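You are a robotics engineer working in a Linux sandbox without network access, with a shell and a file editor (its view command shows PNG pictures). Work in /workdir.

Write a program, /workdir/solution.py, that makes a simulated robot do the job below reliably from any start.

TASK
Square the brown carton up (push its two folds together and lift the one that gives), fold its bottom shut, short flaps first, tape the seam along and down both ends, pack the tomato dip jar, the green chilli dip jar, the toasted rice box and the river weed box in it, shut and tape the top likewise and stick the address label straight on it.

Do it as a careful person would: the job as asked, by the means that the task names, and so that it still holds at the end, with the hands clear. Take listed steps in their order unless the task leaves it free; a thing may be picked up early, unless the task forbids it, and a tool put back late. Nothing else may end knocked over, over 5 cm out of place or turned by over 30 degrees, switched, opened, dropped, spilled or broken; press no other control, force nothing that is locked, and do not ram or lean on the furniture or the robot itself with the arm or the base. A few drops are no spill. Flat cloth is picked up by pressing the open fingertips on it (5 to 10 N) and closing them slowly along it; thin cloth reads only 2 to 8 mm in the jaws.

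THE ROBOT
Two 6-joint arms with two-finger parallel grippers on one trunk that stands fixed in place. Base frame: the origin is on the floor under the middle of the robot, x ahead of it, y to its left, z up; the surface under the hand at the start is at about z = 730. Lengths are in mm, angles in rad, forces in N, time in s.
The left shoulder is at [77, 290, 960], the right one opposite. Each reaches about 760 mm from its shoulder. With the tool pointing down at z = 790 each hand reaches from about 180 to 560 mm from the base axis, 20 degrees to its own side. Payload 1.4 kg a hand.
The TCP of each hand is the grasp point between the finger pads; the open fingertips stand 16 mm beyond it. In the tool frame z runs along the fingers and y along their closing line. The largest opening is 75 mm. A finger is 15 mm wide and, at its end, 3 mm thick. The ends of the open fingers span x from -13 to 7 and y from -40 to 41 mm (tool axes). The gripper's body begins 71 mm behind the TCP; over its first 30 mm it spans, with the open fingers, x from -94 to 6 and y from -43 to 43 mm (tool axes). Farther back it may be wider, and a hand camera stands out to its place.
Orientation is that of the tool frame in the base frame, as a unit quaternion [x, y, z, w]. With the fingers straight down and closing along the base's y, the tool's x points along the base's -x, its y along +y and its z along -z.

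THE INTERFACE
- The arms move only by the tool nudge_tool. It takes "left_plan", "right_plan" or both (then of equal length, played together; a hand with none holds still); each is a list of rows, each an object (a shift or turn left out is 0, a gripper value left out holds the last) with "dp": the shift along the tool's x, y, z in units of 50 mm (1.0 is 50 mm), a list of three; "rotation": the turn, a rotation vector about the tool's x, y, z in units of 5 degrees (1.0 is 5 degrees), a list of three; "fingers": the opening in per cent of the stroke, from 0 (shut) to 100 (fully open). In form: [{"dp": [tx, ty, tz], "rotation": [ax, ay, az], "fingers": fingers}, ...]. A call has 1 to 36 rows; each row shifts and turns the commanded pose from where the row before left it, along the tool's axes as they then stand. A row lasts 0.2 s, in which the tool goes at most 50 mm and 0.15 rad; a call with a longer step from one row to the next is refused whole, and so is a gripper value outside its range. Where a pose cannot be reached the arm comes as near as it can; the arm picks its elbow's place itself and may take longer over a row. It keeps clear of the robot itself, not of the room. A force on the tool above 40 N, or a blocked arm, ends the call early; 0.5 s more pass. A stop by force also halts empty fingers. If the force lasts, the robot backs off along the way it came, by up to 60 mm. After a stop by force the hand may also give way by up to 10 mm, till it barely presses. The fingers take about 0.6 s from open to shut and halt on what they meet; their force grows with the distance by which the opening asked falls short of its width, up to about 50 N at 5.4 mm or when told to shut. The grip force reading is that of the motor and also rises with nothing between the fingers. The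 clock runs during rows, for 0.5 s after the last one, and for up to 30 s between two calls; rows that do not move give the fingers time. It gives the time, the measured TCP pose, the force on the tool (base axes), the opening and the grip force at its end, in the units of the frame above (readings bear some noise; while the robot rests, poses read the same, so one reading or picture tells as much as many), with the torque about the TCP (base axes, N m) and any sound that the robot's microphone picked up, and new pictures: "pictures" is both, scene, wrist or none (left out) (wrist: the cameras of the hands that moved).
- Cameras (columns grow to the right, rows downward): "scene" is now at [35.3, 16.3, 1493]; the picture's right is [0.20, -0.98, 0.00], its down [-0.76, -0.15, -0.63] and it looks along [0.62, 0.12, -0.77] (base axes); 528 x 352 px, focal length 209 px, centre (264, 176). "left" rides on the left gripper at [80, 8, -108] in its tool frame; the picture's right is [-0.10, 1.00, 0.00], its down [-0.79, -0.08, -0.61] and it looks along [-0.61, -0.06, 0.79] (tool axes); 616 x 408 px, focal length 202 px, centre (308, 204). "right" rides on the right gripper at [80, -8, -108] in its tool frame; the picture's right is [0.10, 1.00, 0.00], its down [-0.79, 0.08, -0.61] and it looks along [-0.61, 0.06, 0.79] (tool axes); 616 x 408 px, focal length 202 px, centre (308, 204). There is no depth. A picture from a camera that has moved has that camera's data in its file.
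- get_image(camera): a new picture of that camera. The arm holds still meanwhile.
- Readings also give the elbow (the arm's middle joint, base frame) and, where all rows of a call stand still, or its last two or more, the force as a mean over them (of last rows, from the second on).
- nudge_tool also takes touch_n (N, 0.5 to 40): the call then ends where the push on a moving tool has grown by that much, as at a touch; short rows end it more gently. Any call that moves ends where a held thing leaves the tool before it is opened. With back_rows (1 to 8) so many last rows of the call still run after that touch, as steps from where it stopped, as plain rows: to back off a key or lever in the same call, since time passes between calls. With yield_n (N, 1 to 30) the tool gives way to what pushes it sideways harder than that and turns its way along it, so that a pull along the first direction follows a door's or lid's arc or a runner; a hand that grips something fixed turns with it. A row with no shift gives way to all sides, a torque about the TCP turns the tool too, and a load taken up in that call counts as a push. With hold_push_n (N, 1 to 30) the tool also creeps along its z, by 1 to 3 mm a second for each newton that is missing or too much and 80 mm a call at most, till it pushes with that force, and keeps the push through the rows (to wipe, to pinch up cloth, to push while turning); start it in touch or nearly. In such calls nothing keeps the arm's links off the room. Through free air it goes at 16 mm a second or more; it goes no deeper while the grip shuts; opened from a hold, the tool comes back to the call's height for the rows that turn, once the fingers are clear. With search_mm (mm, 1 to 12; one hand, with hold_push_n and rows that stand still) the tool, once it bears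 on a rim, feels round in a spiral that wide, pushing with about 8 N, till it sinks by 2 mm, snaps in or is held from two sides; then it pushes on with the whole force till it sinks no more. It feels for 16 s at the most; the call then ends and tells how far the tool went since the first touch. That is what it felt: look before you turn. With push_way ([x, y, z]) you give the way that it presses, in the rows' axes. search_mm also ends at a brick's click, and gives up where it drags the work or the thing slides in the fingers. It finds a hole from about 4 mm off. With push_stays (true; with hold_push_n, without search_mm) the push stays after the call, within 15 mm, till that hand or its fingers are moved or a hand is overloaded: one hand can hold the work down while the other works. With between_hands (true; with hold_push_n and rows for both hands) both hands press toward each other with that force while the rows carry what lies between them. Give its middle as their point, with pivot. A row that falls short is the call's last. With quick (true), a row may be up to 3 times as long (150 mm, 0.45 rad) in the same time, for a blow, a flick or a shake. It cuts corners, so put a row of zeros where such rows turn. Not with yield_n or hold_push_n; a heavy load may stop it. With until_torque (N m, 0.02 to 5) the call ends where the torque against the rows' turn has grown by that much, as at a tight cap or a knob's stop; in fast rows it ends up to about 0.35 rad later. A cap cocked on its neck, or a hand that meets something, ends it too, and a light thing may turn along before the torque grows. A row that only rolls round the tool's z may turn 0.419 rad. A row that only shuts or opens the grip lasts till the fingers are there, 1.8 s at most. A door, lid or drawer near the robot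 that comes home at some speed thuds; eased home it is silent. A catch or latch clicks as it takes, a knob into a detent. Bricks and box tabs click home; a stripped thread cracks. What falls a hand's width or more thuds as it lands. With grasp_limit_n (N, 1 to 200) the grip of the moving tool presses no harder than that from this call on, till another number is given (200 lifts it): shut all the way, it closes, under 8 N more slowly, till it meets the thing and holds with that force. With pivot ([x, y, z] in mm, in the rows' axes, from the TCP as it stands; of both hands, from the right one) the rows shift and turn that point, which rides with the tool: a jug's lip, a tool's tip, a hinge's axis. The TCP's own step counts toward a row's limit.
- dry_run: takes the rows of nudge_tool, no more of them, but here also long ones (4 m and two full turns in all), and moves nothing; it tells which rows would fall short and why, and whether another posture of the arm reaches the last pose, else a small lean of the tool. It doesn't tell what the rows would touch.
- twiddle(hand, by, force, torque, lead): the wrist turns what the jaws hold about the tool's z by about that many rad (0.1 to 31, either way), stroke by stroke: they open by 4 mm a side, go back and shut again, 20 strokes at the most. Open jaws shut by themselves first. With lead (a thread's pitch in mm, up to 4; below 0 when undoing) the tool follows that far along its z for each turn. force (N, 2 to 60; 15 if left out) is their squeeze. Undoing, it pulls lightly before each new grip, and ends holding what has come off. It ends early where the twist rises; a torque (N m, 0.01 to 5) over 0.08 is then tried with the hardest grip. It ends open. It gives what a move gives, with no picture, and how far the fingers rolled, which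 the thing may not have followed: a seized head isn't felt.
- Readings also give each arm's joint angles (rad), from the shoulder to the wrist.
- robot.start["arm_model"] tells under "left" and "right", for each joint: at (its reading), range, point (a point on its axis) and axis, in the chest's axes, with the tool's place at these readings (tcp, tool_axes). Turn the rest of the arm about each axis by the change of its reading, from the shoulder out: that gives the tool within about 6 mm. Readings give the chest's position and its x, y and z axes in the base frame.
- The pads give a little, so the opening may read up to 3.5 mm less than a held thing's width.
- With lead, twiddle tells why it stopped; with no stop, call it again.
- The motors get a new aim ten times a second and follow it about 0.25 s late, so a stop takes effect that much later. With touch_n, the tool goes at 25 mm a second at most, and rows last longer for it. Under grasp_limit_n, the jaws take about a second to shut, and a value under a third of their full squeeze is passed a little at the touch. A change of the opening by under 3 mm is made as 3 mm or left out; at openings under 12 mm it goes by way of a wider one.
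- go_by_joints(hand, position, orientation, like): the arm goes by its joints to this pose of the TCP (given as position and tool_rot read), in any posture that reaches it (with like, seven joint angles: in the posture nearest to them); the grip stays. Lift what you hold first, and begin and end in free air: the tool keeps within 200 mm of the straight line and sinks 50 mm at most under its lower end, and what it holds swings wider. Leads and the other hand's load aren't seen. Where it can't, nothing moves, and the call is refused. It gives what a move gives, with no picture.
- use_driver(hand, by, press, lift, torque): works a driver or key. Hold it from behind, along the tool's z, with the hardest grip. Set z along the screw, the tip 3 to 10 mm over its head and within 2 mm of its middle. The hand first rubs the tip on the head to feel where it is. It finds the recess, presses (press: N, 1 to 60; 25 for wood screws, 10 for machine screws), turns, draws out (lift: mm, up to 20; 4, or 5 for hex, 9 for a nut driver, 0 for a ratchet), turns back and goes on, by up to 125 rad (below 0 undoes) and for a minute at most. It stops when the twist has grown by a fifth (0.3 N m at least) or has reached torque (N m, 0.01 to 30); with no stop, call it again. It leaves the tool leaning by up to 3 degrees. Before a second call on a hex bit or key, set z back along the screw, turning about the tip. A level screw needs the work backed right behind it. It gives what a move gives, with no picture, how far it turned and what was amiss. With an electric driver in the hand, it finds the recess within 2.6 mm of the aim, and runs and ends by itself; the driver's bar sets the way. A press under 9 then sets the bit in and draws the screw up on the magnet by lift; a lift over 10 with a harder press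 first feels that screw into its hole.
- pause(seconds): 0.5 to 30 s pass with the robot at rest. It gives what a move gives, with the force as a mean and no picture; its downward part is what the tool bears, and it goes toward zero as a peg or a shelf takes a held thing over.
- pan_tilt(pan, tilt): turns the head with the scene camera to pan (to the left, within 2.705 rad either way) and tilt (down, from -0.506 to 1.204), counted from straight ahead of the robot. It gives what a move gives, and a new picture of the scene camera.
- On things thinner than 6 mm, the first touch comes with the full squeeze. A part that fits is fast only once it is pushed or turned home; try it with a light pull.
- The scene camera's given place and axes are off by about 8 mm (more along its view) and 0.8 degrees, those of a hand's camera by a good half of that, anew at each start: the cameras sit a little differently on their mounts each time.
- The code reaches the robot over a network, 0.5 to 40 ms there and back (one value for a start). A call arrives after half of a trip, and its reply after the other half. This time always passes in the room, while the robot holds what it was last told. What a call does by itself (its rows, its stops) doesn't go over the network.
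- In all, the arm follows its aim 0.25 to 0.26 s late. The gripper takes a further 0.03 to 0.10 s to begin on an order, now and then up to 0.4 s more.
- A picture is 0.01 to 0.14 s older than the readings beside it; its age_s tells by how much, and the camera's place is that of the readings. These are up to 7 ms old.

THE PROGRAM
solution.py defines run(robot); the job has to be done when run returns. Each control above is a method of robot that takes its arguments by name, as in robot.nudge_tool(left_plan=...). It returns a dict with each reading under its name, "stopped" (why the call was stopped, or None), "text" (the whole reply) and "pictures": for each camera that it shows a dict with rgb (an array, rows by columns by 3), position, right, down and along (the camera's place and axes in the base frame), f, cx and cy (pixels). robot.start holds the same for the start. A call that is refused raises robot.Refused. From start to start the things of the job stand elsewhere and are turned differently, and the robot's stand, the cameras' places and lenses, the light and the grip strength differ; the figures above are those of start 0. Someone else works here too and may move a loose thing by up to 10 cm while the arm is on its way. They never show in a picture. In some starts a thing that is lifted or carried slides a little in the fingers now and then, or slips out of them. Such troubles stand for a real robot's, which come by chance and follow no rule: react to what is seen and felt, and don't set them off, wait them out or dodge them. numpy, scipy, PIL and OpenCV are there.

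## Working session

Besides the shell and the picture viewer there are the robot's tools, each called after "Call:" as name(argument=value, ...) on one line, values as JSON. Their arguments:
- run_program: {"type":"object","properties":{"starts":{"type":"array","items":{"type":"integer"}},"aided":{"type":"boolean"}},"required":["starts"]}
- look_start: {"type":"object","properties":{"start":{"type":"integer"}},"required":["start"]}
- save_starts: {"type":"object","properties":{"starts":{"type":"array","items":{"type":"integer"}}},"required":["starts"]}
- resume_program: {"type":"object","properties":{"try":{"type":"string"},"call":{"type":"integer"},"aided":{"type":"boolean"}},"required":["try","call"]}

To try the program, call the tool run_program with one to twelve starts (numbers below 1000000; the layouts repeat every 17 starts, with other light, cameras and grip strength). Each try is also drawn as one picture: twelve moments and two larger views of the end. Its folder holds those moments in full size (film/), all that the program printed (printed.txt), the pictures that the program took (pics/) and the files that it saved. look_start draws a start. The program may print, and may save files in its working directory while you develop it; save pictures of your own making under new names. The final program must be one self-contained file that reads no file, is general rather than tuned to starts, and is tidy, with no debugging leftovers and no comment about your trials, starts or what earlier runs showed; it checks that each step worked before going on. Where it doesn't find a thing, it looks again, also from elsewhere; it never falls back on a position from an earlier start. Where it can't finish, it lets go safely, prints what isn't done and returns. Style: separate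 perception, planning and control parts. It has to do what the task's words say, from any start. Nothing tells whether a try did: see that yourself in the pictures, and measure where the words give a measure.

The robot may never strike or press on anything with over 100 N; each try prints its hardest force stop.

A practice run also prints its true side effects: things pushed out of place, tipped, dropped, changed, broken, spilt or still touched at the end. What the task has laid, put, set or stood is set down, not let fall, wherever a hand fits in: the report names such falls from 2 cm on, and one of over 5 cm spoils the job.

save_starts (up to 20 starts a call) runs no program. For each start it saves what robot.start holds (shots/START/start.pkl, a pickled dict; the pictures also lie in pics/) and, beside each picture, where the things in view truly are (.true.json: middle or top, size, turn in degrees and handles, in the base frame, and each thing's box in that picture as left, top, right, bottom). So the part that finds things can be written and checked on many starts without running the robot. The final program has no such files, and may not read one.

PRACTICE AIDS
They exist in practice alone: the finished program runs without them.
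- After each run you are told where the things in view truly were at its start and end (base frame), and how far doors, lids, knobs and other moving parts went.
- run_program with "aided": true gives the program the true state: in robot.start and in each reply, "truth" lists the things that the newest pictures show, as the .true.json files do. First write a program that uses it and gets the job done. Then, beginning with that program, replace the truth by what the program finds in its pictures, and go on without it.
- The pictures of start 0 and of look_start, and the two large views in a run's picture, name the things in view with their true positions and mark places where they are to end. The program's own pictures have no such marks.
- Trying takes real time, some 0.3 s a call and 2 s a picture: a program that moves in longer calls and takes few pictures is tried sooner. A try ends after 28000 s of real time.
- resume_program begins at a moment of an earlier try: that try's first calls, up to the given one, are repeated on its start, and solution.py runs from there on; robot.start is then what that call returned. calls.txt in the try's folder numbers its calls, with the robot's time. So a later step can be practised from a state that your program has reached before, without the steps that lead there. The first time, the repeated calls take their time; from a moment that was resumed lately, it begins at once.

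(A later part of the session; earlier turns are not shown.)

```bash
cd /workdir && sed -n 385,530p src/10_geometry.py
```

```text
    """The distance of each point from the nearest of some solids."""
    flat = np.reshape(points, (-1, 3))
    least = np.full(len(flat), 500.0)
    for rows in (slice(first, first + 6000) for first in range(0, len(flat), 6000)):
        for solid in solids:
            least[rows] = np.minimum(least[rows], solid.distance(flat[rows]))
    return least.reshape(np.shape(points)[:-1])


class Thing:
    """A rigid thing: the solids that fill it, and those (marks) that show its paints."""
    PRINT, SQUEEZE, GIRTH = 0.0, 200.0, 45.0
    WEIGHT, BALANCE = 0.0, np.zeros(3)
    SLIP = vec(6, 0.5, 6, *np.radians([0.5, 5, 0.5]))

    def __init__(self, name, shape, paints=(), marks=None, turns=range(0, 180, 15)):
        self.name, self.shape, self.paints, self.turns = name, shape, paints, turns
        self.marks, self.pose = marks or shape, on_table(0, 0, 0)

    def at(self, pose):
        other = copy.copy(self)
        other.pose = pose
        return other

    def changed(self, change):
        return self.at(twisted(self.pose, change))

    def bodies(self):
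        return [self.pose(mark.vertices()) for mark in self.marks]

    def solids(self):
        return [solid.placed(self.pose) for solid in self.shape]

    def balls(self, frame):
        """Balls that stand in for the thing, in the frame of the hand that carries it."""
        return np.vstack([solid.placed(frame.inverse()).balls(24) for solid in self.solids()])

    def gap(self, solids, poses=None):
        """How far the thing is from some solids, or would be at each of some poses."""
        balls = np.vstack([solid.balls(36) for solid in self.shape])
        poses = self.pose if poses is None else poses[:, None]
        return (distance(solids, poses(balls[:, :3])) - balls[:, 3]).min(-1) - 5


class Gripped(Thing):
    """A thing in a hand. It shifts and turns along the tool's axes."""

    def __init__(self, thing, grip, tool):
        super().__init__(thing.name, thing.shape, thing.paints, thing.marks)
        self.pose, self.tool = tool * grip.inverse(), tool

    def changed(self, change):
        return self.at(self.tool * twisted(Pose(), change) * self.tool.inverse() * self.pose)


class Jar(Thing):
    def __init__(self, name, paint):
        super().__init__(name, [Solid(Pose((0, 0, 33)), (52, 52, 66), True)], [paint],
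                         [Solid(Pose((0, 0, 58.5)), (43.5, 43.5, 15), True)], turns=[0])


class Packet(Thing):
    """A small box. A white print, so many mm long, parts its paint."""
    PRINT, SQUEEZE, GIRTH = 50.0, 12.0, 42.0

    def __init__(self, name, paint, size):
        middle = Pose((0, 0, size[2] / 2))
        super().__init__(name, [Solid(middle, size)], [paint, "white"], [Solid(middle, vec(*size) - (1, 1.5, 1))])


GOODS = [Jar("tomato dip jar", "red"), Jar("green chilli dip jar", "green"),
         Packet("toasted rice box", "yellow", (45, 75, 40)), Packet("river weed box", "teal", (45, 85, 35))]


class Label(Thing):
    """The address label. Its y runs along it, away from the end that overhangs the feeder."""
    WIDTH, LENGTH, FEEDER_TOP = 76.0, 114.0, 75.0
    GIRTH, GRIPPED, DROOP = 0.0, vec(0, -41, 0), 15.0
    SLIP = vec(6, 2, 6, *np.radians([6, 5, 2]))

    def __init__(self):
        super().__init__("address label", [Solid(Pose(), (self.WIDTH + 1, self.LENGTH + 1, 0.2))], ["white"])
        self.pose = on_table(0, 0, 0, self.FEEDER_TOP)

    def drooping(self, tool):
        """The label as it hangs from the fingers of a tool that has pulled it off the feeder."""
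        tilt = np.degrees(np.arcsin(-tool.R[2, 2])) + self.DROOP
        return self.at(Pose(tool(FINGERTIP), rz(heading(self.pose.R[:, 0])) @ rx(-tilt)) * Pose(-self.GRIPPED))

    def feeder(self):
        return Thing("label feeder", [block((-60, 60), (-34, 84), (-self.FEEDER_TOP, 0))]).at(self.pose)


class Gun(Thing):
    """The tape gun. Its frame is under its middle as it lies, x toward its head."""
    ROLLER, ROLLER_RADIUS = vec(141, -50, 29), 12.0
    GIRTH, WEIGHT, BALANCE = 22.0, 4.3, vec(30, -5, 25)
    ROLL, HANDLE = vec(38, 10, 29), vec(-86.5, -17, 29)

    def __init__(self):
        shape = [Solid(Pose(self.ROLL), (105, 105, 56), True), Solid(Pose(self.HANDLE), (134, 22, 36)),
                 Solid(Pose(self.ROLLER), (24, 24, 56), True), Solid(Pose((118, -26, 29), rz(-55)), (50, 20, 56)),
                 Solid(Pose((0, -3, 3)), (70, 50, 6))]
        marks = [Solid(Pose(self.ROLL + (0, 0, 25)), (73, 73, 1), True), Solid(Pose(self.HANDLE), (127.5, 17.5, 29.5))]
        super().__init__("tape gun", shape, ["red"], marks, turns=range(0, 360, 8))


class Carton(Thing):
    """The carton. Its frame lies in the middle of the squared walls: x runs from the
    left wall to the right, y from the bottom to the top, z from front to back."""
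    LENGTH, WIDTH, CARD, FLAP = 210.0, 150.0, 3.5, 75.0
    HINGE = {"front": 48.0, "right": 44.5, "back": 48.0, "left": 44.5}
    ENDS = {"bottom": -1, "top": 1}
    HALF = vec(LENGTH / 2 + CARD, 48 + CARD / 2, WIDTH / 2 + CARD)
    FLAT, WEIGHT, GIRTH = 2.1, 1.0, 3.0
    taped = ()

    def __init__(self, pose=on_table(0, 0, 0, HALF[2] + 2.2), shear=FLAT):
        self.name, self.paints, self.turns = "carton", ["card", "tape"], range(-90, 90, 6)
        self.pose, self.shear = pose, shear
        self.flaps = {(wall, end): 0.0 for wall in self.HINGE for end in self.ENDS}

    def folded(self, flaps=(), shear=None):
        other = copy.copy(self)
        other.flaps, other.shear = {**self.flaps, **dict(flaps)}, self.shear if shear is None else shear
        return other

    def changed(self, change):
        """After the pose, a change may go on with the shear and the eight flaps."""
        other = super().changed(change)
        if len(change) == 6:
            return other
        return other.folded({key: angle + step for (key, angle), step in zip(self.flaps.items(), change[7:])
                             if key[1] not in self.taped}, self.shear + change[6] * (not self.taped))

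    def sealed(self, end):
        other = self.folded({(wall, end): 90 for wall in self.HINGE}, 90)
        other.taped = (*self.taped, end)
        return other

    def corners(self):
        """The four upright creases: front left, front right, back right, back left."""
        a, b = vec(-self.LENGTH / 2, 0, -self.WIDTH / 2), vec(self.LENGTH / 2, 0, -self.WIDTH / 2)
        side = self.WIDTH * vec(cos(self.shear), 0, sin(self.shear))
        return [a, b, b + side, a + side]
```

```bash
cd /workdir && sed -n 60,290p src/20_perception.py; sed -n 78,148p src/25_finding.py
```

```text
        """The camera's colour cast and its brightness, as the green table shows them."""
        chroma, level = self.chroma() - PAINTS["table"][:2], self.colours()[..., 1]
        cast = np.zeros(2)
        for width in (0.13, 0.08, 0.06):
            table = (norm(chroma - cast) < width) & (level > 60)
            if table.sum() < 400:
                return self.cast, self.table_level
            cast = np.median(chroma[table], 0)
        return self.cast + cast, float(np.median(level[table]))

    def sees(self, points, border=4):
        """Whether points lie in the picture with no screen and no part of the robot before them."""
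        pixels, depth = self.project(points)
        free = (depth > 25) & (np.abs(pixels - self.centre) < self.centre - border).all(-1)
        rays, balls = points - self.pose.p, self.blockers[:, :3] - self.pose.p
        free &= self.pose.p[0] + rays[..., 0] * np.clip(
            (self.pose.p[2] - PLATE_TOP) / np.maximum(-rays[..., 2], 1), 0, 1) > PLATE_FRONT + 4
        for screen in self.screens:
            free &= ~screen.hides(self.pose.p, points)
        along = unit(rays) @ balls.T
        aside = np.sqrt(np.maximum((balls ** 2).sum(1) - along ** 2, 0))
        hidden = (aside < self.blockers[:, 3] + 2) & (along > 0) & (along < norm(rays)[..., None] + 5)
        return free & ~hidden[..., norm(balls) > self.blockers[:, 3] + 15].any(-1)

    def share(self, points, *paints):
        """The part of some points that shows a paint, and the part of them that is in sight."""
        seen = self.sees(points)
        values = self.sample(self.likeness(*paints), self.project(points[seen])[0], 0)
        return (float((values > 0.5).mean()) if seen.any() else 0.0), float(seen.mean())


def flap_showing(views, carton, key, angles):
    """For a flap at each of some angles, the part of it that stands out from the rest and shows card, less the part that does not."""
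    x, y = grid(np.linspace(-0.45, 0.45, 9) * carton.wall(key[0])[1], range(8, 75, 9))
    frames = carton.flap(*key, np.asarray(angles, float))
    points, total = frames[:, None](np.column_stack([x, y, 0 * x])), 0
    rest = [Solid(carton.pose * panel.pose, 2 * panel.half + 3) for other, panel in carton.panels().items() if other != key]
    for view in views:
        free = view.sees(points) & ~np.any([panel.hides(view.pose.p, 3 * points - 2 * view.pose.p) for panel in rest], 0)
        card = 2 * view.sample(view.likeness(*carton.paints), view.project(points)[0], 0.5) - 1
        total += (free * card).mean(1) * np.abs((frames.R[:, :, 2] * unit(frames.p - view.pose.p)).sum(1))
    return total


def misjudged_flaps(views, carton):
    """Better angles for those flaps that do not show where they are thought to be."""
    angles, better = np.arange(-60.0, 91, 5), {}
    for key, angle in carton.flaps.items():
        if key[1] not in carton.taped:
            thought, *others = flap_showing(views, carton, key, [angle, *angles])
            best = np.argmax(others - np.abs(angles - angle) / 1000)
            if others[best] > thought + 0.25 and abs(angles[best] - angle) > 12 and max(others[best], -thought) > 0.2:
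                better[key] = angles[best]
    return better


def derivative(function, values, h=1e-4):
    """The derivatives of an array function, one for each value along the first axis."""
    at = function(values)
    return np.array([(function(values + h * e) - at) / h for e in np.eye(len(values))]).reshape(-1, *at.shape)


class Sighting:
    """The outer silhouette of some convex bodies in one view, and the edges found near it."""

    def __init__(self, view, pose, bodies, paints, reach):
        self.view, self.pose = view, pose
        self.trace(bodies)
        self.pixels, depth = view.project(self.points, pose)
        self.scale = view.f / np.maximum(depth, 25)
        self.shifts, self.found = np.zeros(len(depth)), np.zeros(len(depth), bool)
        self.good = self.found
        if len(depth):
            self.seek(paints, np.clip(reach * np.median(self.scale), 2, 45))

    def trace(self, bodies):
        """Set points along the silhouette; each is a blend of two of the bodies' vertices."""
        vertices = np.vstack(bodies)
        pixels, depth = self.view.project(vertices, self.pose)
        ends, owners = [], []
        for k, first in enumerate(np.cumsum([0] + [len(body) for body in bodies[:-1]])):
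            hull = first + cv2.convexHull(np.float32(pixels[first:first + len(bodies[k])]), returnPoints=False)[:, 0]
            ends += zip(hull, np.roll(hull, -1))
            owners += [k] * len(hull)
        (a, b), owners = np.array(ends).T, np.array(owners)
        length = norm(pixels[b] - pixels[a]) + 1e-9
        normals = (pixels[b] - pixels[a])[:, ::-1] * (1, -1) / length[:, None]
        step = 2.5 if self.view.name == "scene" else 5.0
        counts = np.minimum(length / step + 0.75, 60).astype(int) * (np.minimum(depth[a], depth[b]) > 8)
        edge = np.repeat(np.arange(len(a)), counts)
        part = (np.arange(len(edge)) - np.repeat(np.cumsum(counts) - counts, counts) + 0.5) / counts[edge]
        blend = np.eye(len(vertices))[a[edge]] * (1 - part[:, None]) + np.eye(len(vertices))[b[edge]] * part[:, None]
        points = blend @ vertices
        outside = self.view.project(points, self.pose)[0] + 2.5 * normals[edge]
        beyond = outside @ normals.T - (pixels[a] * normals).sum(1)
        covered = (np.maximum.reduceat(beyond, np.unique(owners, return_index=True)[1], 1) < 1).any(1)
        keep = ~covered & self.view.sees(points)
        self.blend, self.points, self.normals = blend[keep], points[keep], normals[edge][keep]

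    def seek(self, paints, reach):
        """Find across the silhouette where the paint ends, then the exact place of that edge."""
        offsets = np.arange(-round(reach) - 2, round(reach) + 2.1, 0.5)
        line = self.pixels[:, None] + offsets[:, None] * self.normals[:, None]
        profile = self.view.sample(self.view.likeness(*paints), line)
        steps = np.nan_to_num(profile[:, :-8] + profile[:, 2:-6] - profile[:, 6:-2] - profile[:, 8:]) / 2
        best = np.argmax(steps - 0.2 * np.abs(offsets[4:-4]) / reach, 1)
        rows, window = np.arange(len(best))[:, None], best[:, None] + np.arange(9)
        colours = np.stack([self.view.sample(channel, line[rows, window], 0)
                            for channel in np.moveaxis(self.view.colours(), -1, 0)], -1)
        contrast = colours[:, :1] - colours[:, -1:]
        cover = ((colours - colours[:, -1:]) * contrast).sum(-1) / ((contrast ** 2).sum(-1) + 1e-3)
        self.shifts = offsets[best] + 0.5 * (np.clip(cover, -0.2, 1.2).sum(1) - 0.5)
        self.found = steps[rows[:, 0], best] > 0.4

    def gradients(self, pose, points):
        """How each point's picture moves outward as the point moves in the room."""
        local = pose.local(points)
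        depth = np.maximum(local[:, 2:], 8)
        along = -(self.normals * local[:, :2]).sum(1, keepdims=True) / depth
        return np.hstack([self.normals, along]) * self.view.f / depth @ pose.R.T

    def by_camera(self, pose, points):
        """The same for the camera's shift and turn, both in base axes."""
        gradients = self.gradients(pose, points)
        return np.hstack([-gradients, -cross(points - pose.p, gradients)])


def leeway(shift, turn, lift=0.2, tilt=0.1):
    """How far a thing's pose may be off: in mm and degrees, along the table and off it."""
    return vec(shift, shift, lift, *np.radians([tilt, tilt, turn]))


class Fit:
    """A thing, changed till its silhouette lies on the edges in some views.

    The spread tells how far each of its values may be off, and the reach how far (mm)
    edges are sought at first. Each view's camera may give a little, too."""
    VIEW_SPREAD = leeway(1.0, 0.2, 1.0, 0.2)

    def __init__(self, views, thing, spread, reach, view_spread=VIEW_SPREAD):
        count = len(spread)
        prior = np.diag(1 / np.concatenate([spread, *[view_spread] * len(views)]) ** 2)
        x = np.zeros(len(prior))
        for reach in [*np.geomspace(reach, 4, 2 + int(3 * np.log(reach / 4))), 4]:
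            bodies = thing.changed(x[:count]).bodies()
            motions = derivative(lambda change: np.vstack(thing.changed(change).bodies()), x[:count])
            self.sightings, J = [], []
            for i, view in enumerate(views):
                own = slice(count + 6 * i, count + 6 * i + 6)
                sighting = Sighting(view, twisted(view.pose, x[own]), bodies, thing.paints, reach)
                rows = np.zeros((len(sighting.points), len(x)))
                rows[:, :count] = (sighting.blend @ motions * sighting.gradients(
                    sighting.pose, sighting.points)).sum(-1).T
                rows[:, own] = sighting.by_camera(sighting.pose, sighting.points)
                self.sightings.append(sighting)
                J.append(rows)
            x, errors, self.information = self.solve(x, np.vstack(J), prior, reach)
        self.change, self.cameras = x[:count], x[count:].reshape(-1, 6)
        self.thing = thing.changed(self.change)
        for sighting, own in zip(self.sightings, np.split(errors, np.cumsum([len(rows) for rows in J]))):
            sighting.good = sighting.found & (np.abs(own) < 1 + 1.2 * sighting.scale)
        self.count = sum(sighting.good.sum() for sighting in self.sightings)
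        self.quality = self.count / (len(errors) + 3)

    def solve(self, x, J, prior, reach):
        shifts, found, scale = (np.concatenate([getattr(sighting, name) for sighting in self.sightings])
                                for name in ("shifts", "found", "scale"))
        width = 0.4 + scale * reach / 6
        step = np.zeros(len(x))
        for loose in (4, 2, 1, 1):
            weights = found / (1 + ((J @ step - shifts) / (loose * width)) ** 2) ** 1.5 / (2 * width ** 2)
            information = J.T @ (J * weights[:, None]) + prior
            step = np.linalg.solve(information, J.T @ (weights * shifts) - prior @ x)
        return x + step, J @ step - shifts, information

    def doubt(self):
        """How far each value may still be off."""
        return np.sqrt(np.diag(np.linalg.inv(self.information)))[:len(self.change)]


def shut_fingertip(view, guess):
    """The pixel of the shut fingers' tip, or None."""
    left, top = guess.astype(int) - (22, 22)
    patch = view.rgb[top:top + 56, left:left + 45].astype(np.float32).max(2)
    finger = np.percentile(patch[-6:], 15)
    ground = np.median(patch[:12])
    if ground < finger + 50 or np.percentile(patch[:8], 2) < (ground + finger) / 2:
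        return None
    cover = np.clip((ground - patch) / (ground - finger), 0, 1)
    labels = cv2.connectedComponents((cover > 0.5).astype(np.uint8))[1]
    blob = labels == labels[-1, np.argmax(cv2.blur(cover, (9, 1))[-1])]
    row = np.argmax(blob.any(1))
    if not 6 < row < 42 or blob[row + 8].sum() > 16:
        return None
    columns = np.nonzero(blob[row + 1:row + 7])[1]
    column = int(round(columns.mean()))
    return vec(left + columns.mean() + 0.5, top + row + 2 - cover[row - 2:row + 2, column].sum())


class Calibration:
    """Fits both arms' errors and all cameras' mounts to views of things on the table."""
    SCENE_SPREAD = leeway(6, 0.8, 14, 0.8)
    SEEN_TIP = vec(5.0, 0, 16)
    HOME = vec(0, 0.45, 1.45, 1.25, 1.57, 0)
    PARTS = {"left": slice(0, 15), "right": slice(15, 30), "scene": slice(30, 36)}

    def __init__(self, models):
        self.models, self.scene = models, np.zeros(6)

    def camera(self, view, values=None):
        if view.name == "scene":
            values = self.scene if values is None else values
            return view.given * Pose(values[:3], exp_rot(values[3:]))
        model = self.models[view.name]
        return model.camera(view.q, model.calibration if values is None else values)

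    def place(self, view):
        """Give a view its calibrated pose; a hand in its own picture moves with it."""
        pose = self.camera(view)
        if view.name != "scene":
            view.blockers[:, :3] = (pose * view.pose.inverse())(view.blockers[:, :3])
        view.pose = pose

    def fit(self, views, things, doubt):
        """Calibrate cameras that may be off by doubt (mm) and put the things right.

        Returns the views that were of use."""
        matches = []
        for view in views:
            fits = [Fit([view], thing, leeway(min(doubt, 4), 1), 2.5 * doubt + 4, leeway(doubt, doubt / 4, doubt, doubt / 4))
                    for thing in things]
    return [cv2.convexHull(cv2.findNonZero(np.uint8(labels[window] == k) & painted[window])
                           + (window[1].start, window[0].start))
            for k, window in enumerate(find_objects(labels), 1)]


def search(view, thing, allowed):
    """Seek a thing anywhere on the table, resting as it did. Returns the best fit, or None."""
    bodies = thing.bodies()
    anchor = (np.vstack(bodies) if isinstance(thing, Carton) else bodies[0]).mean(0)
    area = cv2.contourArea(cv2.convexHull(np.float32(np.vstack(bodies)[:, :2])))
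    labels, places, guesses = np.zeros(view.rgb.shape[:2], np.int32), [], []
    for outline in patches(view, thing.paints[0], 1 + int(thing.PRINT * view.f / (view.pose.p[2] - anchor[2] + 60))):
        moments = cv2.moments(outline)
        if moments["m00"] > 10:
            place = view.at_height(vec(moments["m10"], moments["m01"]) / moments["m00"] + 0.5, anchor[2])
            if 0.12 < moments["m00"] * (norm(place - view.pose.p) / view.f) ** 2 / area < 8 and allowed(place):
                places.append(place)
                cv2.fillConvexPoly(labels, outline, len(places))
    sizes = np.bincount(labels.ravel())
    for place in places:
        for turn in thing.turns:
            mask = silhouette(view, [(body - anchor) @ rz(turn).T + place for body in bodies])
            touched = np.unique(labels[mask])
            overlap = (mask & (labels > 0)).sum() / (mask.sum() + sizes[touched[touched > 0]].sum() + 1)
            guesses.append((overlap, thing.pose.turned(rz(turn), anchor).moved(place - anchor)))
    guesses.sort(key=lambda guess: -guess[0])
    fits = [Fit([view], thing.at(pose), leeway(15, 12), 30 if area > 2e4 else 14)
            for overlap, pose in guesses[:4] if overlap > max(0.15, 0.7 * guesses[0][0])]
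    fits = [fit for fit in fits if fit.quality > 0.45 and fit.count > 7 and allowed(fit.thing.pose.p)]
    return max(fits, key=lambda fit: fit.quality, default=None)


def right_way_round(view, carton):
    """The flat carton, turned so that the slits between its flaps lie where they are seen."""
    def darkness(guess):
        x, y = np.meshgrid(np.arange(33, 58, 2.0), [-110, -95, -80, -65, 65, 80, 95, 110])
        points = guess.pose(np.stack([x, y, 0 * x + 10 - Carton.HALF[2]], -1))
        level = view.sample(view.colours()[..., 0], view.project(points)[0])
        return np.nanmedian(1 - level.min(1) / level.max(1))
    other = carton.at(carton.pose.turned(rz(180), carton.pose((Carton.WIDTH / 2, 0, 0))))
    return max((carton, other), key=darkness)


class World:
    """What is known of the room: the table, the things by their names, and the goods on the carton's floor."""
    TOP = Thing("table", [block((100, 1600), (-1200, 1200), (-200, 0))])

    def __init__(self):
        self.table, self.things, self.packed = None, {"table": self.TOP}, []

    def __getitem__(self, name):
        return self.things[name]

    def put(self, thing):
        self.things[thing.name] = thing
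        return thing

    def pack(self, good):
        del self.things[good.name]
        self.packed.append(good.at(self["carton"].floor().inverse() * good.pose))

    def set_table(self, table):
        self.table = table
        self.put(Thing("surroundings", table.solids()).at(Pose()))

    def solids(self, *without):
        return [solid for name, thing in self.things.items() if name not in without for solid in thing.solids()]

    def goods(self):
        """The goods that are still on the table."""
        return [self.things[good.name] for good in GOODS if good.name in self.things]
```

```bash
cd /workdir && for x in "122_start36 98" "122_start39 1075" "122_start40 329" "122_start42 541" "122_start42 623" "122_start43 561" "122_start47 647" "123_start42 415" "123_start47 565"; do set -- $x; echo "--- $x"; awk -v n=$2 -F'[][]' '$2>=n-1 && $2<=n+60' runs/$1/log.txt | grep -E "^\[[0-9]+\]     [LR]|find|!!|==" | awk 'NR<=2 || /find|!!|==/' | head -6 | cut -c1-200; done
```

```text
--- 122_start36 98
[98] !! square Trouble('a move ended early: stopped in row 2 (left hand): the held thing left the tool; the commanded pose is now the measured one') square_up:2793 make_room:2769 clear:2708 <genexpr>:
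[109] find [] carton [402. -81. 811.] yaw -134 Y[ 72. -70.   1.] sh 1 Fb=5 Rb=-3 Rt=7 | moved [ 0. -0.  0.] | TRUE None
[113] find ['left'] green  [480. 228. 730.] yaw 0 | moved [-15.  17.  -0.] | TRUE [([488.0, 226.0, 763.0], -168.0, 0)]
[115] find ['left'] green  [481. 229. 730.] yaw 1 | moved [ 0.  1. -0.] | TRUE [([488.0, 226.0, 763.0], -168.0, 0)]
[134] find ['left'] green  [469. 249. 730.] yaw 1 | moved [ 0.  0. -0.] | TRUE [([477.0, 248.0, 763.0], -168.0, 0)]
[136] find ['left'] toaste [475.  74. 730.] yaw 54 | moved [-3.  2. -0.] | TRUE [([480.0, 70.0, 750.0], 54.0, 0)]
--- 122_start39 1075
[1075] !! put the tape gun back Trouble('a move ended early: stopped in row 7 (right hand): the held thing left the tool; the commanded pose is now the measured one') return_gun:3183 lay_gun:3128 set_
[1087] find ['right'] tape g [ 569. -470.  730.] yaw 21 | moved [-4.  2.  0.] | TRUE [([578.0, -470.0, 759.0], 21.0, 0)]
[1106] find ['right'] tape g [ 557. -439.  730.] yaw -1 | moved [ 0. -1.  0.] | TRUE [([567.0, -440.0, 759.0], -1.0, 0)]
--- 122_start40 329
[329] !! tape1 Trouble('a move ended early: stopped in row 9 (right hand): the held thing left the tool; the commanded pose is now the measured one') tape:3151 go:2516 move:2495 move:2245 play:3482 pl
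[339] !! tape1 Trouble('no way was found to reach the tape gun') tape:3147 wrapped:3550 gun_haul:1936 choose:1330 best_of:1325
[346] !! tape1 Trouble('no way was found to reach the tape gun') tape:3147 wrapped:3550 gun_haul:1936 choose:1330 best_of:1325
[353] !! tape1 Trouble('no way was found to reach the tape gun') tape:3147 wrapped:3550 gun_haul:1936 choose:1330 best_of:1325
--- 122_start42 541
[541] !! tomato Trouble('a move ended early: stopped in row 4 (left hand): the held thing left the tool; the commanded pose is now the measured one') pack:3239 carry:2752 set_down:2618 go:2516 move:24
[553] find ['left'] tomato [463. 186. 730.] yaw -1 | moved [-7.  3.  0.] | TRUE [([465.0, 185.0, 763.0], -73.0, 0)]
[572] find ['left'] tomato [411.  62. 730.] yaw -1 | moved [ 2. -1. -0.] | TRUE [([411.0, 61.0, 763.0], -73.0, 0)]
[577] find ['right'] tomato [409.  66. 730.] yaw -1 | moved [-2.  4. -0.] | TRUE [([411.0, 61.0, 763.0], -73.0, 0)]
[594] find ['right'] carton [ 482. -130.  778.] yaw -51 Y[ -2.  -2. 100.] sh 88 Fb=90 Rb=90 Bb=90 Bt=3 Lb=90 | moved [-3. -0. -1.] | TRUE carton [ 485. -135.  780.] yaw -50 Y[  0.   0. 100.] sh 90 Fb=
--- 122_start42 623
[623] !! chilli Trouble('a move ended early: stopped in row 5 (right hand): the held thing left the tool; the commanded pose is now the measured one') pack:3238 put_in:3246 go:2516 move:2495 move:2245
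[636] find ['right'] None | moved None | TRUE [([206.0, -107.0, 71.0], -50.0, 97)]
[638] find [] None | moved None | TRUE [([206.0, -107.0, 71.0], -50.0, 97)]
[641] find ['right'] None | moved None | TRUE [([206.0, -107.0, 71.0], -50.0, 97)]
[644] find ['right'] None | moved None | TRUE [([206.0, -107.0, 71.0], -50.0, 97)]
[648] find ['left'] None | moved None | TRUE [([206.0, -107.0, 71.0], -50.0, 97)]
--- 122_start43 561
[561] !! chilli Trouble('a move ended early: stopped in row 4 (left hand): the held thing left the tool; the commanded pose is now the measured one') pack:3239 carry:2752 set_down:2618 go:2516 move:24
[574] find ['left'] green  [564. 158. 730.] yaw -27 | moved [-3. -0. -0.] | TRUE [([569.0, 159.0, 763.0], 77.0, 0)]
[592] find ['left'] green  [421.  57. 730.] yaw 4 | moved [ 1. -1.  0.] | TRUE [([425.0, 60.0, 763.0], 108.0, 0)]
[596] find ['right'] green  [422.  59. 730.] yaw 4 | moved [ 1.  2. -0.] | TRUE [([425.0, 60.0, 763.0], 108.0, 0)]
[613] find ['right'] carton [ 484. -130.  780.] yaw -50 Y[ -0.  -2. 100.] sh 90 Fb=90 Rb=90 Bb=90 Bt=3 Lb=90 | moved [ 1.  0. -1.] | TRUE carton [ 489. -130.  780.] yaw -50 Y[  0.  -0. 100.] sh 90 Bb=
--- 122_start47 647
[647] !! chilli Trouble('a move ended early: stopped in row 5 (right hand): the held thing left the tool; the commanded pose is now the measured one') pack:3238 put_in:3246 go:2516 move:2495 move:2245
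[661] find ['right'] None | moved None | TRUE [([-45.0, -211.0, 71.0], -62.0, 97)]
[663] find [] None | moved None | TRUE [([-45.0, -211.0, 71.0], -62.0, 97)]
[666] find ['right'] None | moved None | TRUE [([-45.0, -211.0, 71.0], -62.0, 97)]
[669] find ['right'] None | moved None | TRUE [([-45.0, -211.0, 71.0], -62.0, 97)]
[673] find ['left'] None | moved None | TRUE []
--- 123_start42 415
[415] !! tape1 Trouble('a move ended early: stopped in row 5 (right hand): the held thing left the tool; the commanded pose is now the measured one') tape:3212 go:2564 move:2541 move:2291 play:3543 pl
[426] find [] tape g [ 558. -481.  730.] yaw 42 | moved [-1.  0. -0.] | TRUE []
[432] find ['right', 'left'] carton [ 474. -145.  855.] yaw -54 Y[   0.   -0. -100.] sh 90 Fb=49 Rb=80 Bb=46 Bt=-4 Lb=81 | moved [-0. -2.  1.] | TRUE carton [ 473. -145.  854.] yaw -54 Y[  -0.   -0. -
[445] find [] carton [ 483. -132.  854.] yaw -49 Y[  -1.   -1. -100.] sh 90 Fb=48 Rb=77 Rt=-3 Bb=46 Bt=-4 Lb=78 | moved [-2. -2.  0.] | TRUE carton [ 482. -133.  854.] yaw -49 Y[  -0.    0. -100.] sh 
[449] find ['right'] tape g [ 554. -483.  730.] yaw 41 | moved [-4. -1.  0.] | TRUE [([558.0, -481.0, 759.0], 41.0, 0)]
[457] !! tape1 Trouble('a move ended early: stopped in row 19 (right hand): the held thing left the tool; the commanded pose is now the measured one') tape:3212 go:2564 move:2541 move:2291 play:3543 p
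--- 123_start47 565
[565] !! tomato Trouble('a move ended early: stopped in row 20 (left hand): the held thing left the tool; the commanded pose is now the measured one') pack:3302 carry:2811 set_down:2666 go:2564 move:2
[577] find [] tomato [427.  90. 730.] yaw -31 | moved [-1. -0. -0.] | TRUE [([428.0, 86.0, 763.0], -102.0, 0)]
[579] find ['left'] tomato [426.  88. 730.] yaw -30 | moved [-1. -2.  0.] | TRUE [([428.0, 86.0, 763.0], -102.0, 0)]
[596] find ['left'] tomato [397.  63. 730.] yaw -31 | moved [ 0. -0.  0.] | TRUE [([398.0, 63.0, 763.0], -103.0, 0)]
[601] find ['right'] tomato [394.  67. 730.] yaw -31 | moved [-3.  4. -0.] | TRUE [([398.0, 63.0, 763.0], -103.0, 0)]
[618] find ['right'] carton [ 495. -131.  780.] yaw -50 Y[ -0.  -1. 100.] sh 90 Fb=90 Rb=90 Bb=90 Lb=90 | moved [-1. -1. -0.] | TRUE carton [ 496. -133.  780.] yaw -50 Y[  0.  -0. 100.] sh 90 Fb=90 Bb
```

```bash
cd /workdir && ls runs/123_start42 runs/122_start40; awk -F'[][]' '$2>=327 && $2<=340' runs/122_start40/log.txt | cut -c1-220 | head -20; echo; awk -F'[][]' '$2>=452 && $2<=490' runs/123_start42/log.txt | cut -c1-220 | head -40
```

```text
runs/122_start40:
calls.txt
film
film.png
log.txt
pics
printed.txt
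snaps.pkl
solution.py
views.pkl

runs/123_start42:
calls.txt
film
film.png
log.txt
pics
printed.txt
snaps.pkl
solution.py
views.pkl
[327]      R [ 501. -565.  744.] lag[-0.  1. -3.] w21.8
[328]      R [ 504. -565.  773.] lag[-2. -1.  2.] w21.8
[329]    STOP stopped in row 9 (right hand): the held thing left the tool; the commanded pose is now the measured one
[329]      R [ 616. -484.  916.] lag[0. 0. 0.] w0.0
[329] !! tape1 Trouble('a move ended early: stopped in row 9 (right hand): the held thing left the tool; the commanded pose is now the measured one') tape:3151 go:2516 move:2495 move:2245 play:3482 play:2309
[330]      L [234. 433. 986.] lag[ 1. -0. -0.] w0.0 R [ 624. -477.  946.] lag[ -8.  -7. -30.] w0.0
[331]      R [ 624. -477.  947.] lag[ -8.  -7. -31.] w24.1
[332]      R [ 617. -485.  922.] lag[-1.  1. -6.] w24.1
[333]      L [234. 432. 986.] lag[ 1. -0. -0.] w0.0
[334]      R [ 133. -564.  986.] lag[-1. -1. -1.] w24.1
[336]      R [ 133. -565.  986.] lag[-1. -0. -1.] w24.1
[337]      L [234. 433. 986.] lag[ 1. -0. -0.] w0.0
[339] plan stroke 0.0s Stroke(Hold(right <[-62. -16.  27.] x[94. -0. 34.] z[ 34.  -0. -94.]> 55) 82.0)
[339] !! tape1 Trouble('no way was found to reach the tape gun') tape:3147 wrapped:3550 gun_haul:1936 choose:1330 best_of:1325
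[340]      L [234. 433. 986.] lag[ 0.  0. -0.] w0.0 R [ 133. -565.  986.] lag[-0. -0.  0.] w24.1

[452]      R [ 515. -539.  769.] lag[ 1.  3. -8.] w55.4
[453]      R [ 517. -536.  761.] lag[-1. -0. -0.] w55.4
[454]      R [ 522. -532.  744.] lag[-1.  0. -2.] w55.4
[455]      R [ 522. -533.  742.] lag[-1.  1.  0.] w21.8
[456]      R [ 520. -531.  767.] lag[ 2. -2.  5.] w21.8
[456] low way 20 0.1s None
[457]    >> heard: thud
[457]    STOP stopped in row 19 (right hand): the held thing left the tool; the commanded pose is now the measured one
[457]      R [ 692. -366. 1052.] lag[0. 0. 0.] w0.0
[457] !! tape1 Trouble('a move ended early: stopped in row 19 (right hand): the held thing left the tool; the commanded pose is now the measured one') tape:3212 go:2564 move:2541 move:2291 play:3543 play:2355
[458]      L [237. 431. 985.] lag[-1.  0. -0.] w0.0 R [ 690. -360. 1086.] lag[  1.  -7. -35.] w0.0
[459]      R [ 690. -360. 1088.] lag[  1.  -6. -36.] w24.0
[460]      R [ 693. -366. 1057.] lag[-1. -1. -6.] w24.0
[461]      L [237. 431. 984.] lag[-1.  0.  0.] w0.0
[462]      R [ 135. -567.  989.] lag[-4.  2. -4.] w24.0
[464]      R [ 133. -565.  985.] lag[-1. -1.  0.] w24.0
[465]      L [237. 431. 984.] lag[-1.  0.  0.] w0.0
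[468] find [] None | moved None | TRUE []
[469] find [] None | moved None | TRUE []
[470]      R [ 612. -384.  865.] lag[-1.  3.  1.] w24.0
[472] find ['right'] None | moved None | TRUE [([716.0, -384.0, 779.0], 106.0, 90)]
[473]      R [ 504. -352.  878.] lag[-0.  1.  4.] w24.0
[475] find ['right'] None | moved None | TRUE [([716.0, -384.0, 779.0], 106.0, 90)]
[476]      R [ 131. -564.  987.] lag[ 1. -1. -2.] w24.0
[476] plan stroke 0.0s Stroke(Hold(right <[-62. -16.  27.] x[94. -0. 34.] z[ 34.  -0. -94.]> 55) 66.0)
[476] !! tape1 Trouble('no way was found to reach the tape gun') tape:3208 wrapped:3611 gun_haul:1982 choose:1350 best_of:1345
[477]      L [237. 431. 984.] lag[-0. -0.  0.] w0.0 R [ 130. -563.  987.] lag[ 1. -1. -1.] w24.0
[478]      R [ 130. -563.  987.] lag[ 1. -1. -1.] w24.0
[479]      L [237. 431. 984.] lag[-0. -0.  0.] w0.0
[480]      R [ 131. -565.  988.] lag[ 1. -0. -3.] w24.0
[481]      R [ 130. -565.  988.] lag[ 1. -0. -3.] w24.0
[482]      L [237. 431. 984.] lag[-0. -0.  0.] w0.0
[484] plan stroke 0.0s Stroke(Hold(right <[-62. -16.  27.] x[94. -0. 34.] z[ 34.  -0. -94.]> 55) 66.0)
[484] !! tape1 Trouble('no way was found to reach the tape gun') tape:3208 wrapped:3611 gun_haul:1982 choose:1350 best_of:1345
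```

```bash
cd /workdir && sed -n 1,227p src/30_planning.py | sed -n 60,227p; sed -n 140,175p devh.py
```

```text
class Space:
    """The room as one arm finds it.

    The whole arm keeps off the solids, and off the balls of the other arm. The first
    few balls of the fingers, and what the hand holds, may touch what is near."""
    BODY = [Solid(Pose((-20, 0, 868)), (390, 1000, 56)), Solid(Pose((0, 0, 1200)), (80, 80, 620), True)]

    def __init__(self, model, opening, solids, near=(), other=None, held=None, free_balls=TIP_BALLS):
        self.model, self.opening, self.other, self.held = model, opening, other, held
        self.solids, self.near, self.free_balls = [*self.BODY, *solids], list(near), free_balls

    def balls(self, q):
        return body_balls(self.model, q, self.opening, self.held)

    def clearance(self, q):
        centres, radii = self.balls(q)
        least = distance_to(self.solids, centres, radii)
        if self.near:
            rest = np.r_[self.free_balls:len(hand_balls(0)), -len(ARM_RADII):0]
            least = np.minimum(least, distance_to(self.near, centres[..., rest, :], radii[rest]))
        if self.other is not None:
            least = np.minimum(least, distance_between((centres, radii), self.other) - 10)
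        return least

    def passable(self, a, b, floor):
        """Whether the straight way between two postures keeps a floor of clearance. Tight parts are tried more finely."""
        count = 2 + int(np.abs((b - a) * vec(500, 500, 400, 260, 200, 110)).sum() / 22)
        q = np.linspace(a, b, count)
        clearance = self.clearance(q)
        if (clearance < floor(q)).any():
            return False
        tight = np.minimum(clearance[:-1], clearance[1:]) < 14
        q = np.linspace(q[:-1][tight], q[1:][tight], 5)[1:-1].reshape(-1, 6)
        return not tight.any() or (self.clearance(q) >= floor(q)).all()

    def route(self, start, goal):
        """Joint waypoints from start to goal through free air, with room to spare if there is any."""
        for margin, growth in ((22.0, 0.3), (18.0, 0.1)):
            try:
                return self.route_with(margin, growth, start, goal)
            except Trouble:
                pass
        return self.route_with(6.0, 0.1, start, goal)

    def floor(self, margin, growth, start, goal):
        """The clearance that postures on a route need: it grows with the distance from the ends, up to a margin."""
        def needed(q):
            length, angle = places.gap(self.model.forward(q[..., None, :]))
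            return np.minimum(margin, (slack + growth * (length + 100 * angle)).min(-1))

        ends = np.array([start, goal])
        places, slack = self.model.forward(ends), np.minimum(self.clearance(ends), margin) - 1.5
        return needed

    def first_free(self, ways):
        """The waypoints of the first of some rows of postures, all between the same ends, that leads through free air."""
        for batch in np.split(ways, range(0, len(ways), 40))[1:]:
            floor = self.floor(18.0, 0.2, batch[0, 0], batch[0, -1])
            for way in batch[(self.clearance(batch) >= floor(batch)).all(1)]:
                if all(self.passable(a, b, floor) for a, b in zip(way, way[1:])):
                    return [*way[1:-1][np.abs(np.diff(way[:-1], axis=0)).max(1) > 0.005], way[-1]]
        return None

    def route_with(self, margin, growth, start, goal):
        floor = self.floor(margin, growth, start, goal)
        if self.passable(start, goal, floor):
            return [goal]
        outs, ins = self.escapes(start, floor), self.escapes(goal, floor)
        ways = sorted(([start, a, b, goal] for a in outs for b in ins), key=lambda way: norm(np.diff(way, axis=0)).sum())
        for way in ways:
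            if self.passable(way[1], way[2], floor):
                return self.shortened(way, floor)
        way = self.grow_trees(*[max(side, key=lambda q: self.clearance(q)) for side in (outs, ins)], floor)
        return self.shortened([start, *way, goal], floor)

    def escapes(self, q, floor):
        """A posture itself, and those that are freely reached from it by backing and rising."""
        pose = self.model.forward(q)
        back, up = vec((0, 60, 40, 0, 60, 0, 0, 30), (70, 0, 70, 140, 140, 220, 35, 0))
        joints, margin = self.model.inverse(pose.backed(back[:, None]).moved(up[:, None] * Z))
        return [q] + [other for other in joints[margin > 0.03] if self.passable(q, other, floor)]

    def grow_trees(self, start, goal, floor):
        trees, random = [([start], [None]), ([goal], [None])], np.random.default_rng(0)
        low = np.maximum(np.minimum(start, goal) - 0.9, self.model.chain.low + 0.1)
        high = np.minimum(np.maximum(start, goal) + 0.9, self.model.chain.high - 0.1)

        def extend(tree, target, step):
            nodes, parents = tree
            i = int(np.argmin(norm(np.array(nodes) - target)))
            q = nodes[i] + (target - nodes[i]) * min(1, step / (norm(target - nodes[i]) + 1e-9))
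            if not self.passable(nodes[i], q, floor):
                return False
            nodes.append(q)
            parents.append(i)
            return True

        def branch(tree):
            i, way = len(tree[0]) - 1, []
            while i is not None:
                way.append(tree[0][i])
                i = tree[1][i]
            return way

        for n in range(600):
            one, other = trees[n % 2], trees[1 - n % 2]
            target = random.uniform(low, high)
            if n % 4 < 2:
                target = np.clip(random.normal(one[0][random.integers(len(one[0]))], 0.25), low, high)
            if extend(one, target, 0.4) and extend(other, one[0][-1], 9):
                return branch(trees[0])[::-1] + branch(trees[1])[1:]
        raise Trouble("no free way for the arm was found")

    def shortened(self, way, floor):
        short, i = [], 0
        while i < len(way) - 1:
            i = next(j for j in range(len(way) - 1, i, -1) if j == i + 1 or self.passable(way[i], way[j], floor))
            short.append(way[i])
        return short


class Demand:
    """Rows of tool poses that an arm has to reach, with so much room (mm) and so much play (rad)."""

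    def __init__(self, space, poses, room=15.0, play=0.25):
        self.space, self.room = space, room
        self.q, margin = space.model.inverse(Pose.stack(poses, 1))
        self.suppleness = np.minimum(margin.min(1) / play, 1)
        self.suppleness[np.abs(np.diff(self.q, axis=1)).max((1, 2), initial=0) > 2.0] = -1

    def roominess(self, rows):
        return self.space.clearance(self.q[rows]).min(1) / self.room

    def merits(self):
        """How well each row is met: 1 at best, and not above 0 if it is not."""
        merit, reached = self.suppleness.copy(), np.nonzero(self.suppleness > 0)[0]
        for rows in np.split(reached, range(0, len(reached), 200))[1:]:
            merit[rows] = np.minimum(merit[rows], self.roominess(rows))
        return merit


def ranked(demands, cost, count=1):
    """The best few rows that meet all demands, each with its score: 1 at best, less its cost."""
    merit = np.min([demand.suppleness for demand in demands], 0)
    cost = np.broadcast_to(cost, merit.shape)
    order = np.nonzero((merit > 0) & np.isfinite(cost))[0]
    order, best = order[np.argsort((cost - merit)[order], kind="stable")], []
    for first in range(0, len(order), 60):
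        rows = order[first:first + 60]
        if len(best) == count and (merit - cost)[rows[0]] <= best[-1][1]:
            break
        for demand in demands:
            if len(rows):
                merit[rows] = np.minimum(merit[rows], demand.roominess(rows))
                rows = rows[merit[rows] > 0]
        best = sorted(best + list(zip(rows, (merit - cost)[rows])), key=lambda pair: -pair[1])[:count]
    return best


def best_of(options, what):
    """The rest of the option whose first item, its score, is the highest."""
    if not options:
        raise Trouble(f"no way was found to {what}")
    return max(options, key=lambda option: option[0])[1:]


def choose(what, demands, cost):
    return best_of([(score, row) for row, score in ranked(demands, cost)], what)[0]
            t = time.process_time(); r = _f(self, *a, **k)
            log("plan", _n, f"{time.process_time() - t:.1f}s", brief(r)); return r
        setattr(cls, name, wrapped)


def brief(r):
    if isinstance(r, Pose): return f"<{r.p.round(0)} x{(100 * r.R[:, 0]).round(0)} z{(100 * r.R[:, 2]).round(0)}>"
    if isinstance(r, Hold): return f"Hold({r.arm.name} {brief(r.pose)} {r.opening})"
    if isinstance(r, Touch): return f"Touch({r.point} z{(100 * r.R[:, 2]).round(0)} x{(100 * r.R[:, 0]).round(0)})"
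    if isinstance(r, Fold): return f"Fold({r.wall} {r.along} z{(100 * r.R[:, 2]).round(0)} x{(100 * r.R[:, 0]).round(0)})"
    if isinstance(r, Stroke): return f"Stroke({brief(r.hold)} {r.last[0][2]})"
    if isinstance(r, dict): return " ".join(brief(v) for v in r.values())
    if isinstance(r, (list, tuple)): return " ".join(brief(v) for v in r)
    return str(r)


_trace(ClosingPlanner, "crease", "fold", "flap_turn")
_trace(PackingPlanner, "packing", "staging")
_trace(LabellingPlanner, "label_grip", "dab")
_trace(Eyes, "taped_share", "check_grip")
_trace(TapingPlanner, "stroke", "gun_turn", "gun_haul", "steadying", "shutting")
_trace(Planner, *[n for n, f in vars(Planner).items() if callable(f) and not isinstance(f, staticmethod) and n not in
                  ("__init__", "other", "space", "lookouts", "press", "picks", "free_spots", "fold_demands", "squaring_room", "work_room", "pick_demand", "carry", "retreat", "stopovers", "tipping", "carrying_ways")])


def _first_free(self, ways, _f=Space.first_free):
    t = time.process_time(); r = _f(self, ways)
    p = r and self.model.forward(np.array(r))
    log("low way", len(ways), f"{time.process_time() - t:.1f}s", r and " ".join(str((x - (0, 0, TABLE)).round(0).astype(int)) for x in p.p[[*range(0, len(r) - 1, 3), -1]]))
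    return r


Space.first_free = _first_free


def run(robot):
```

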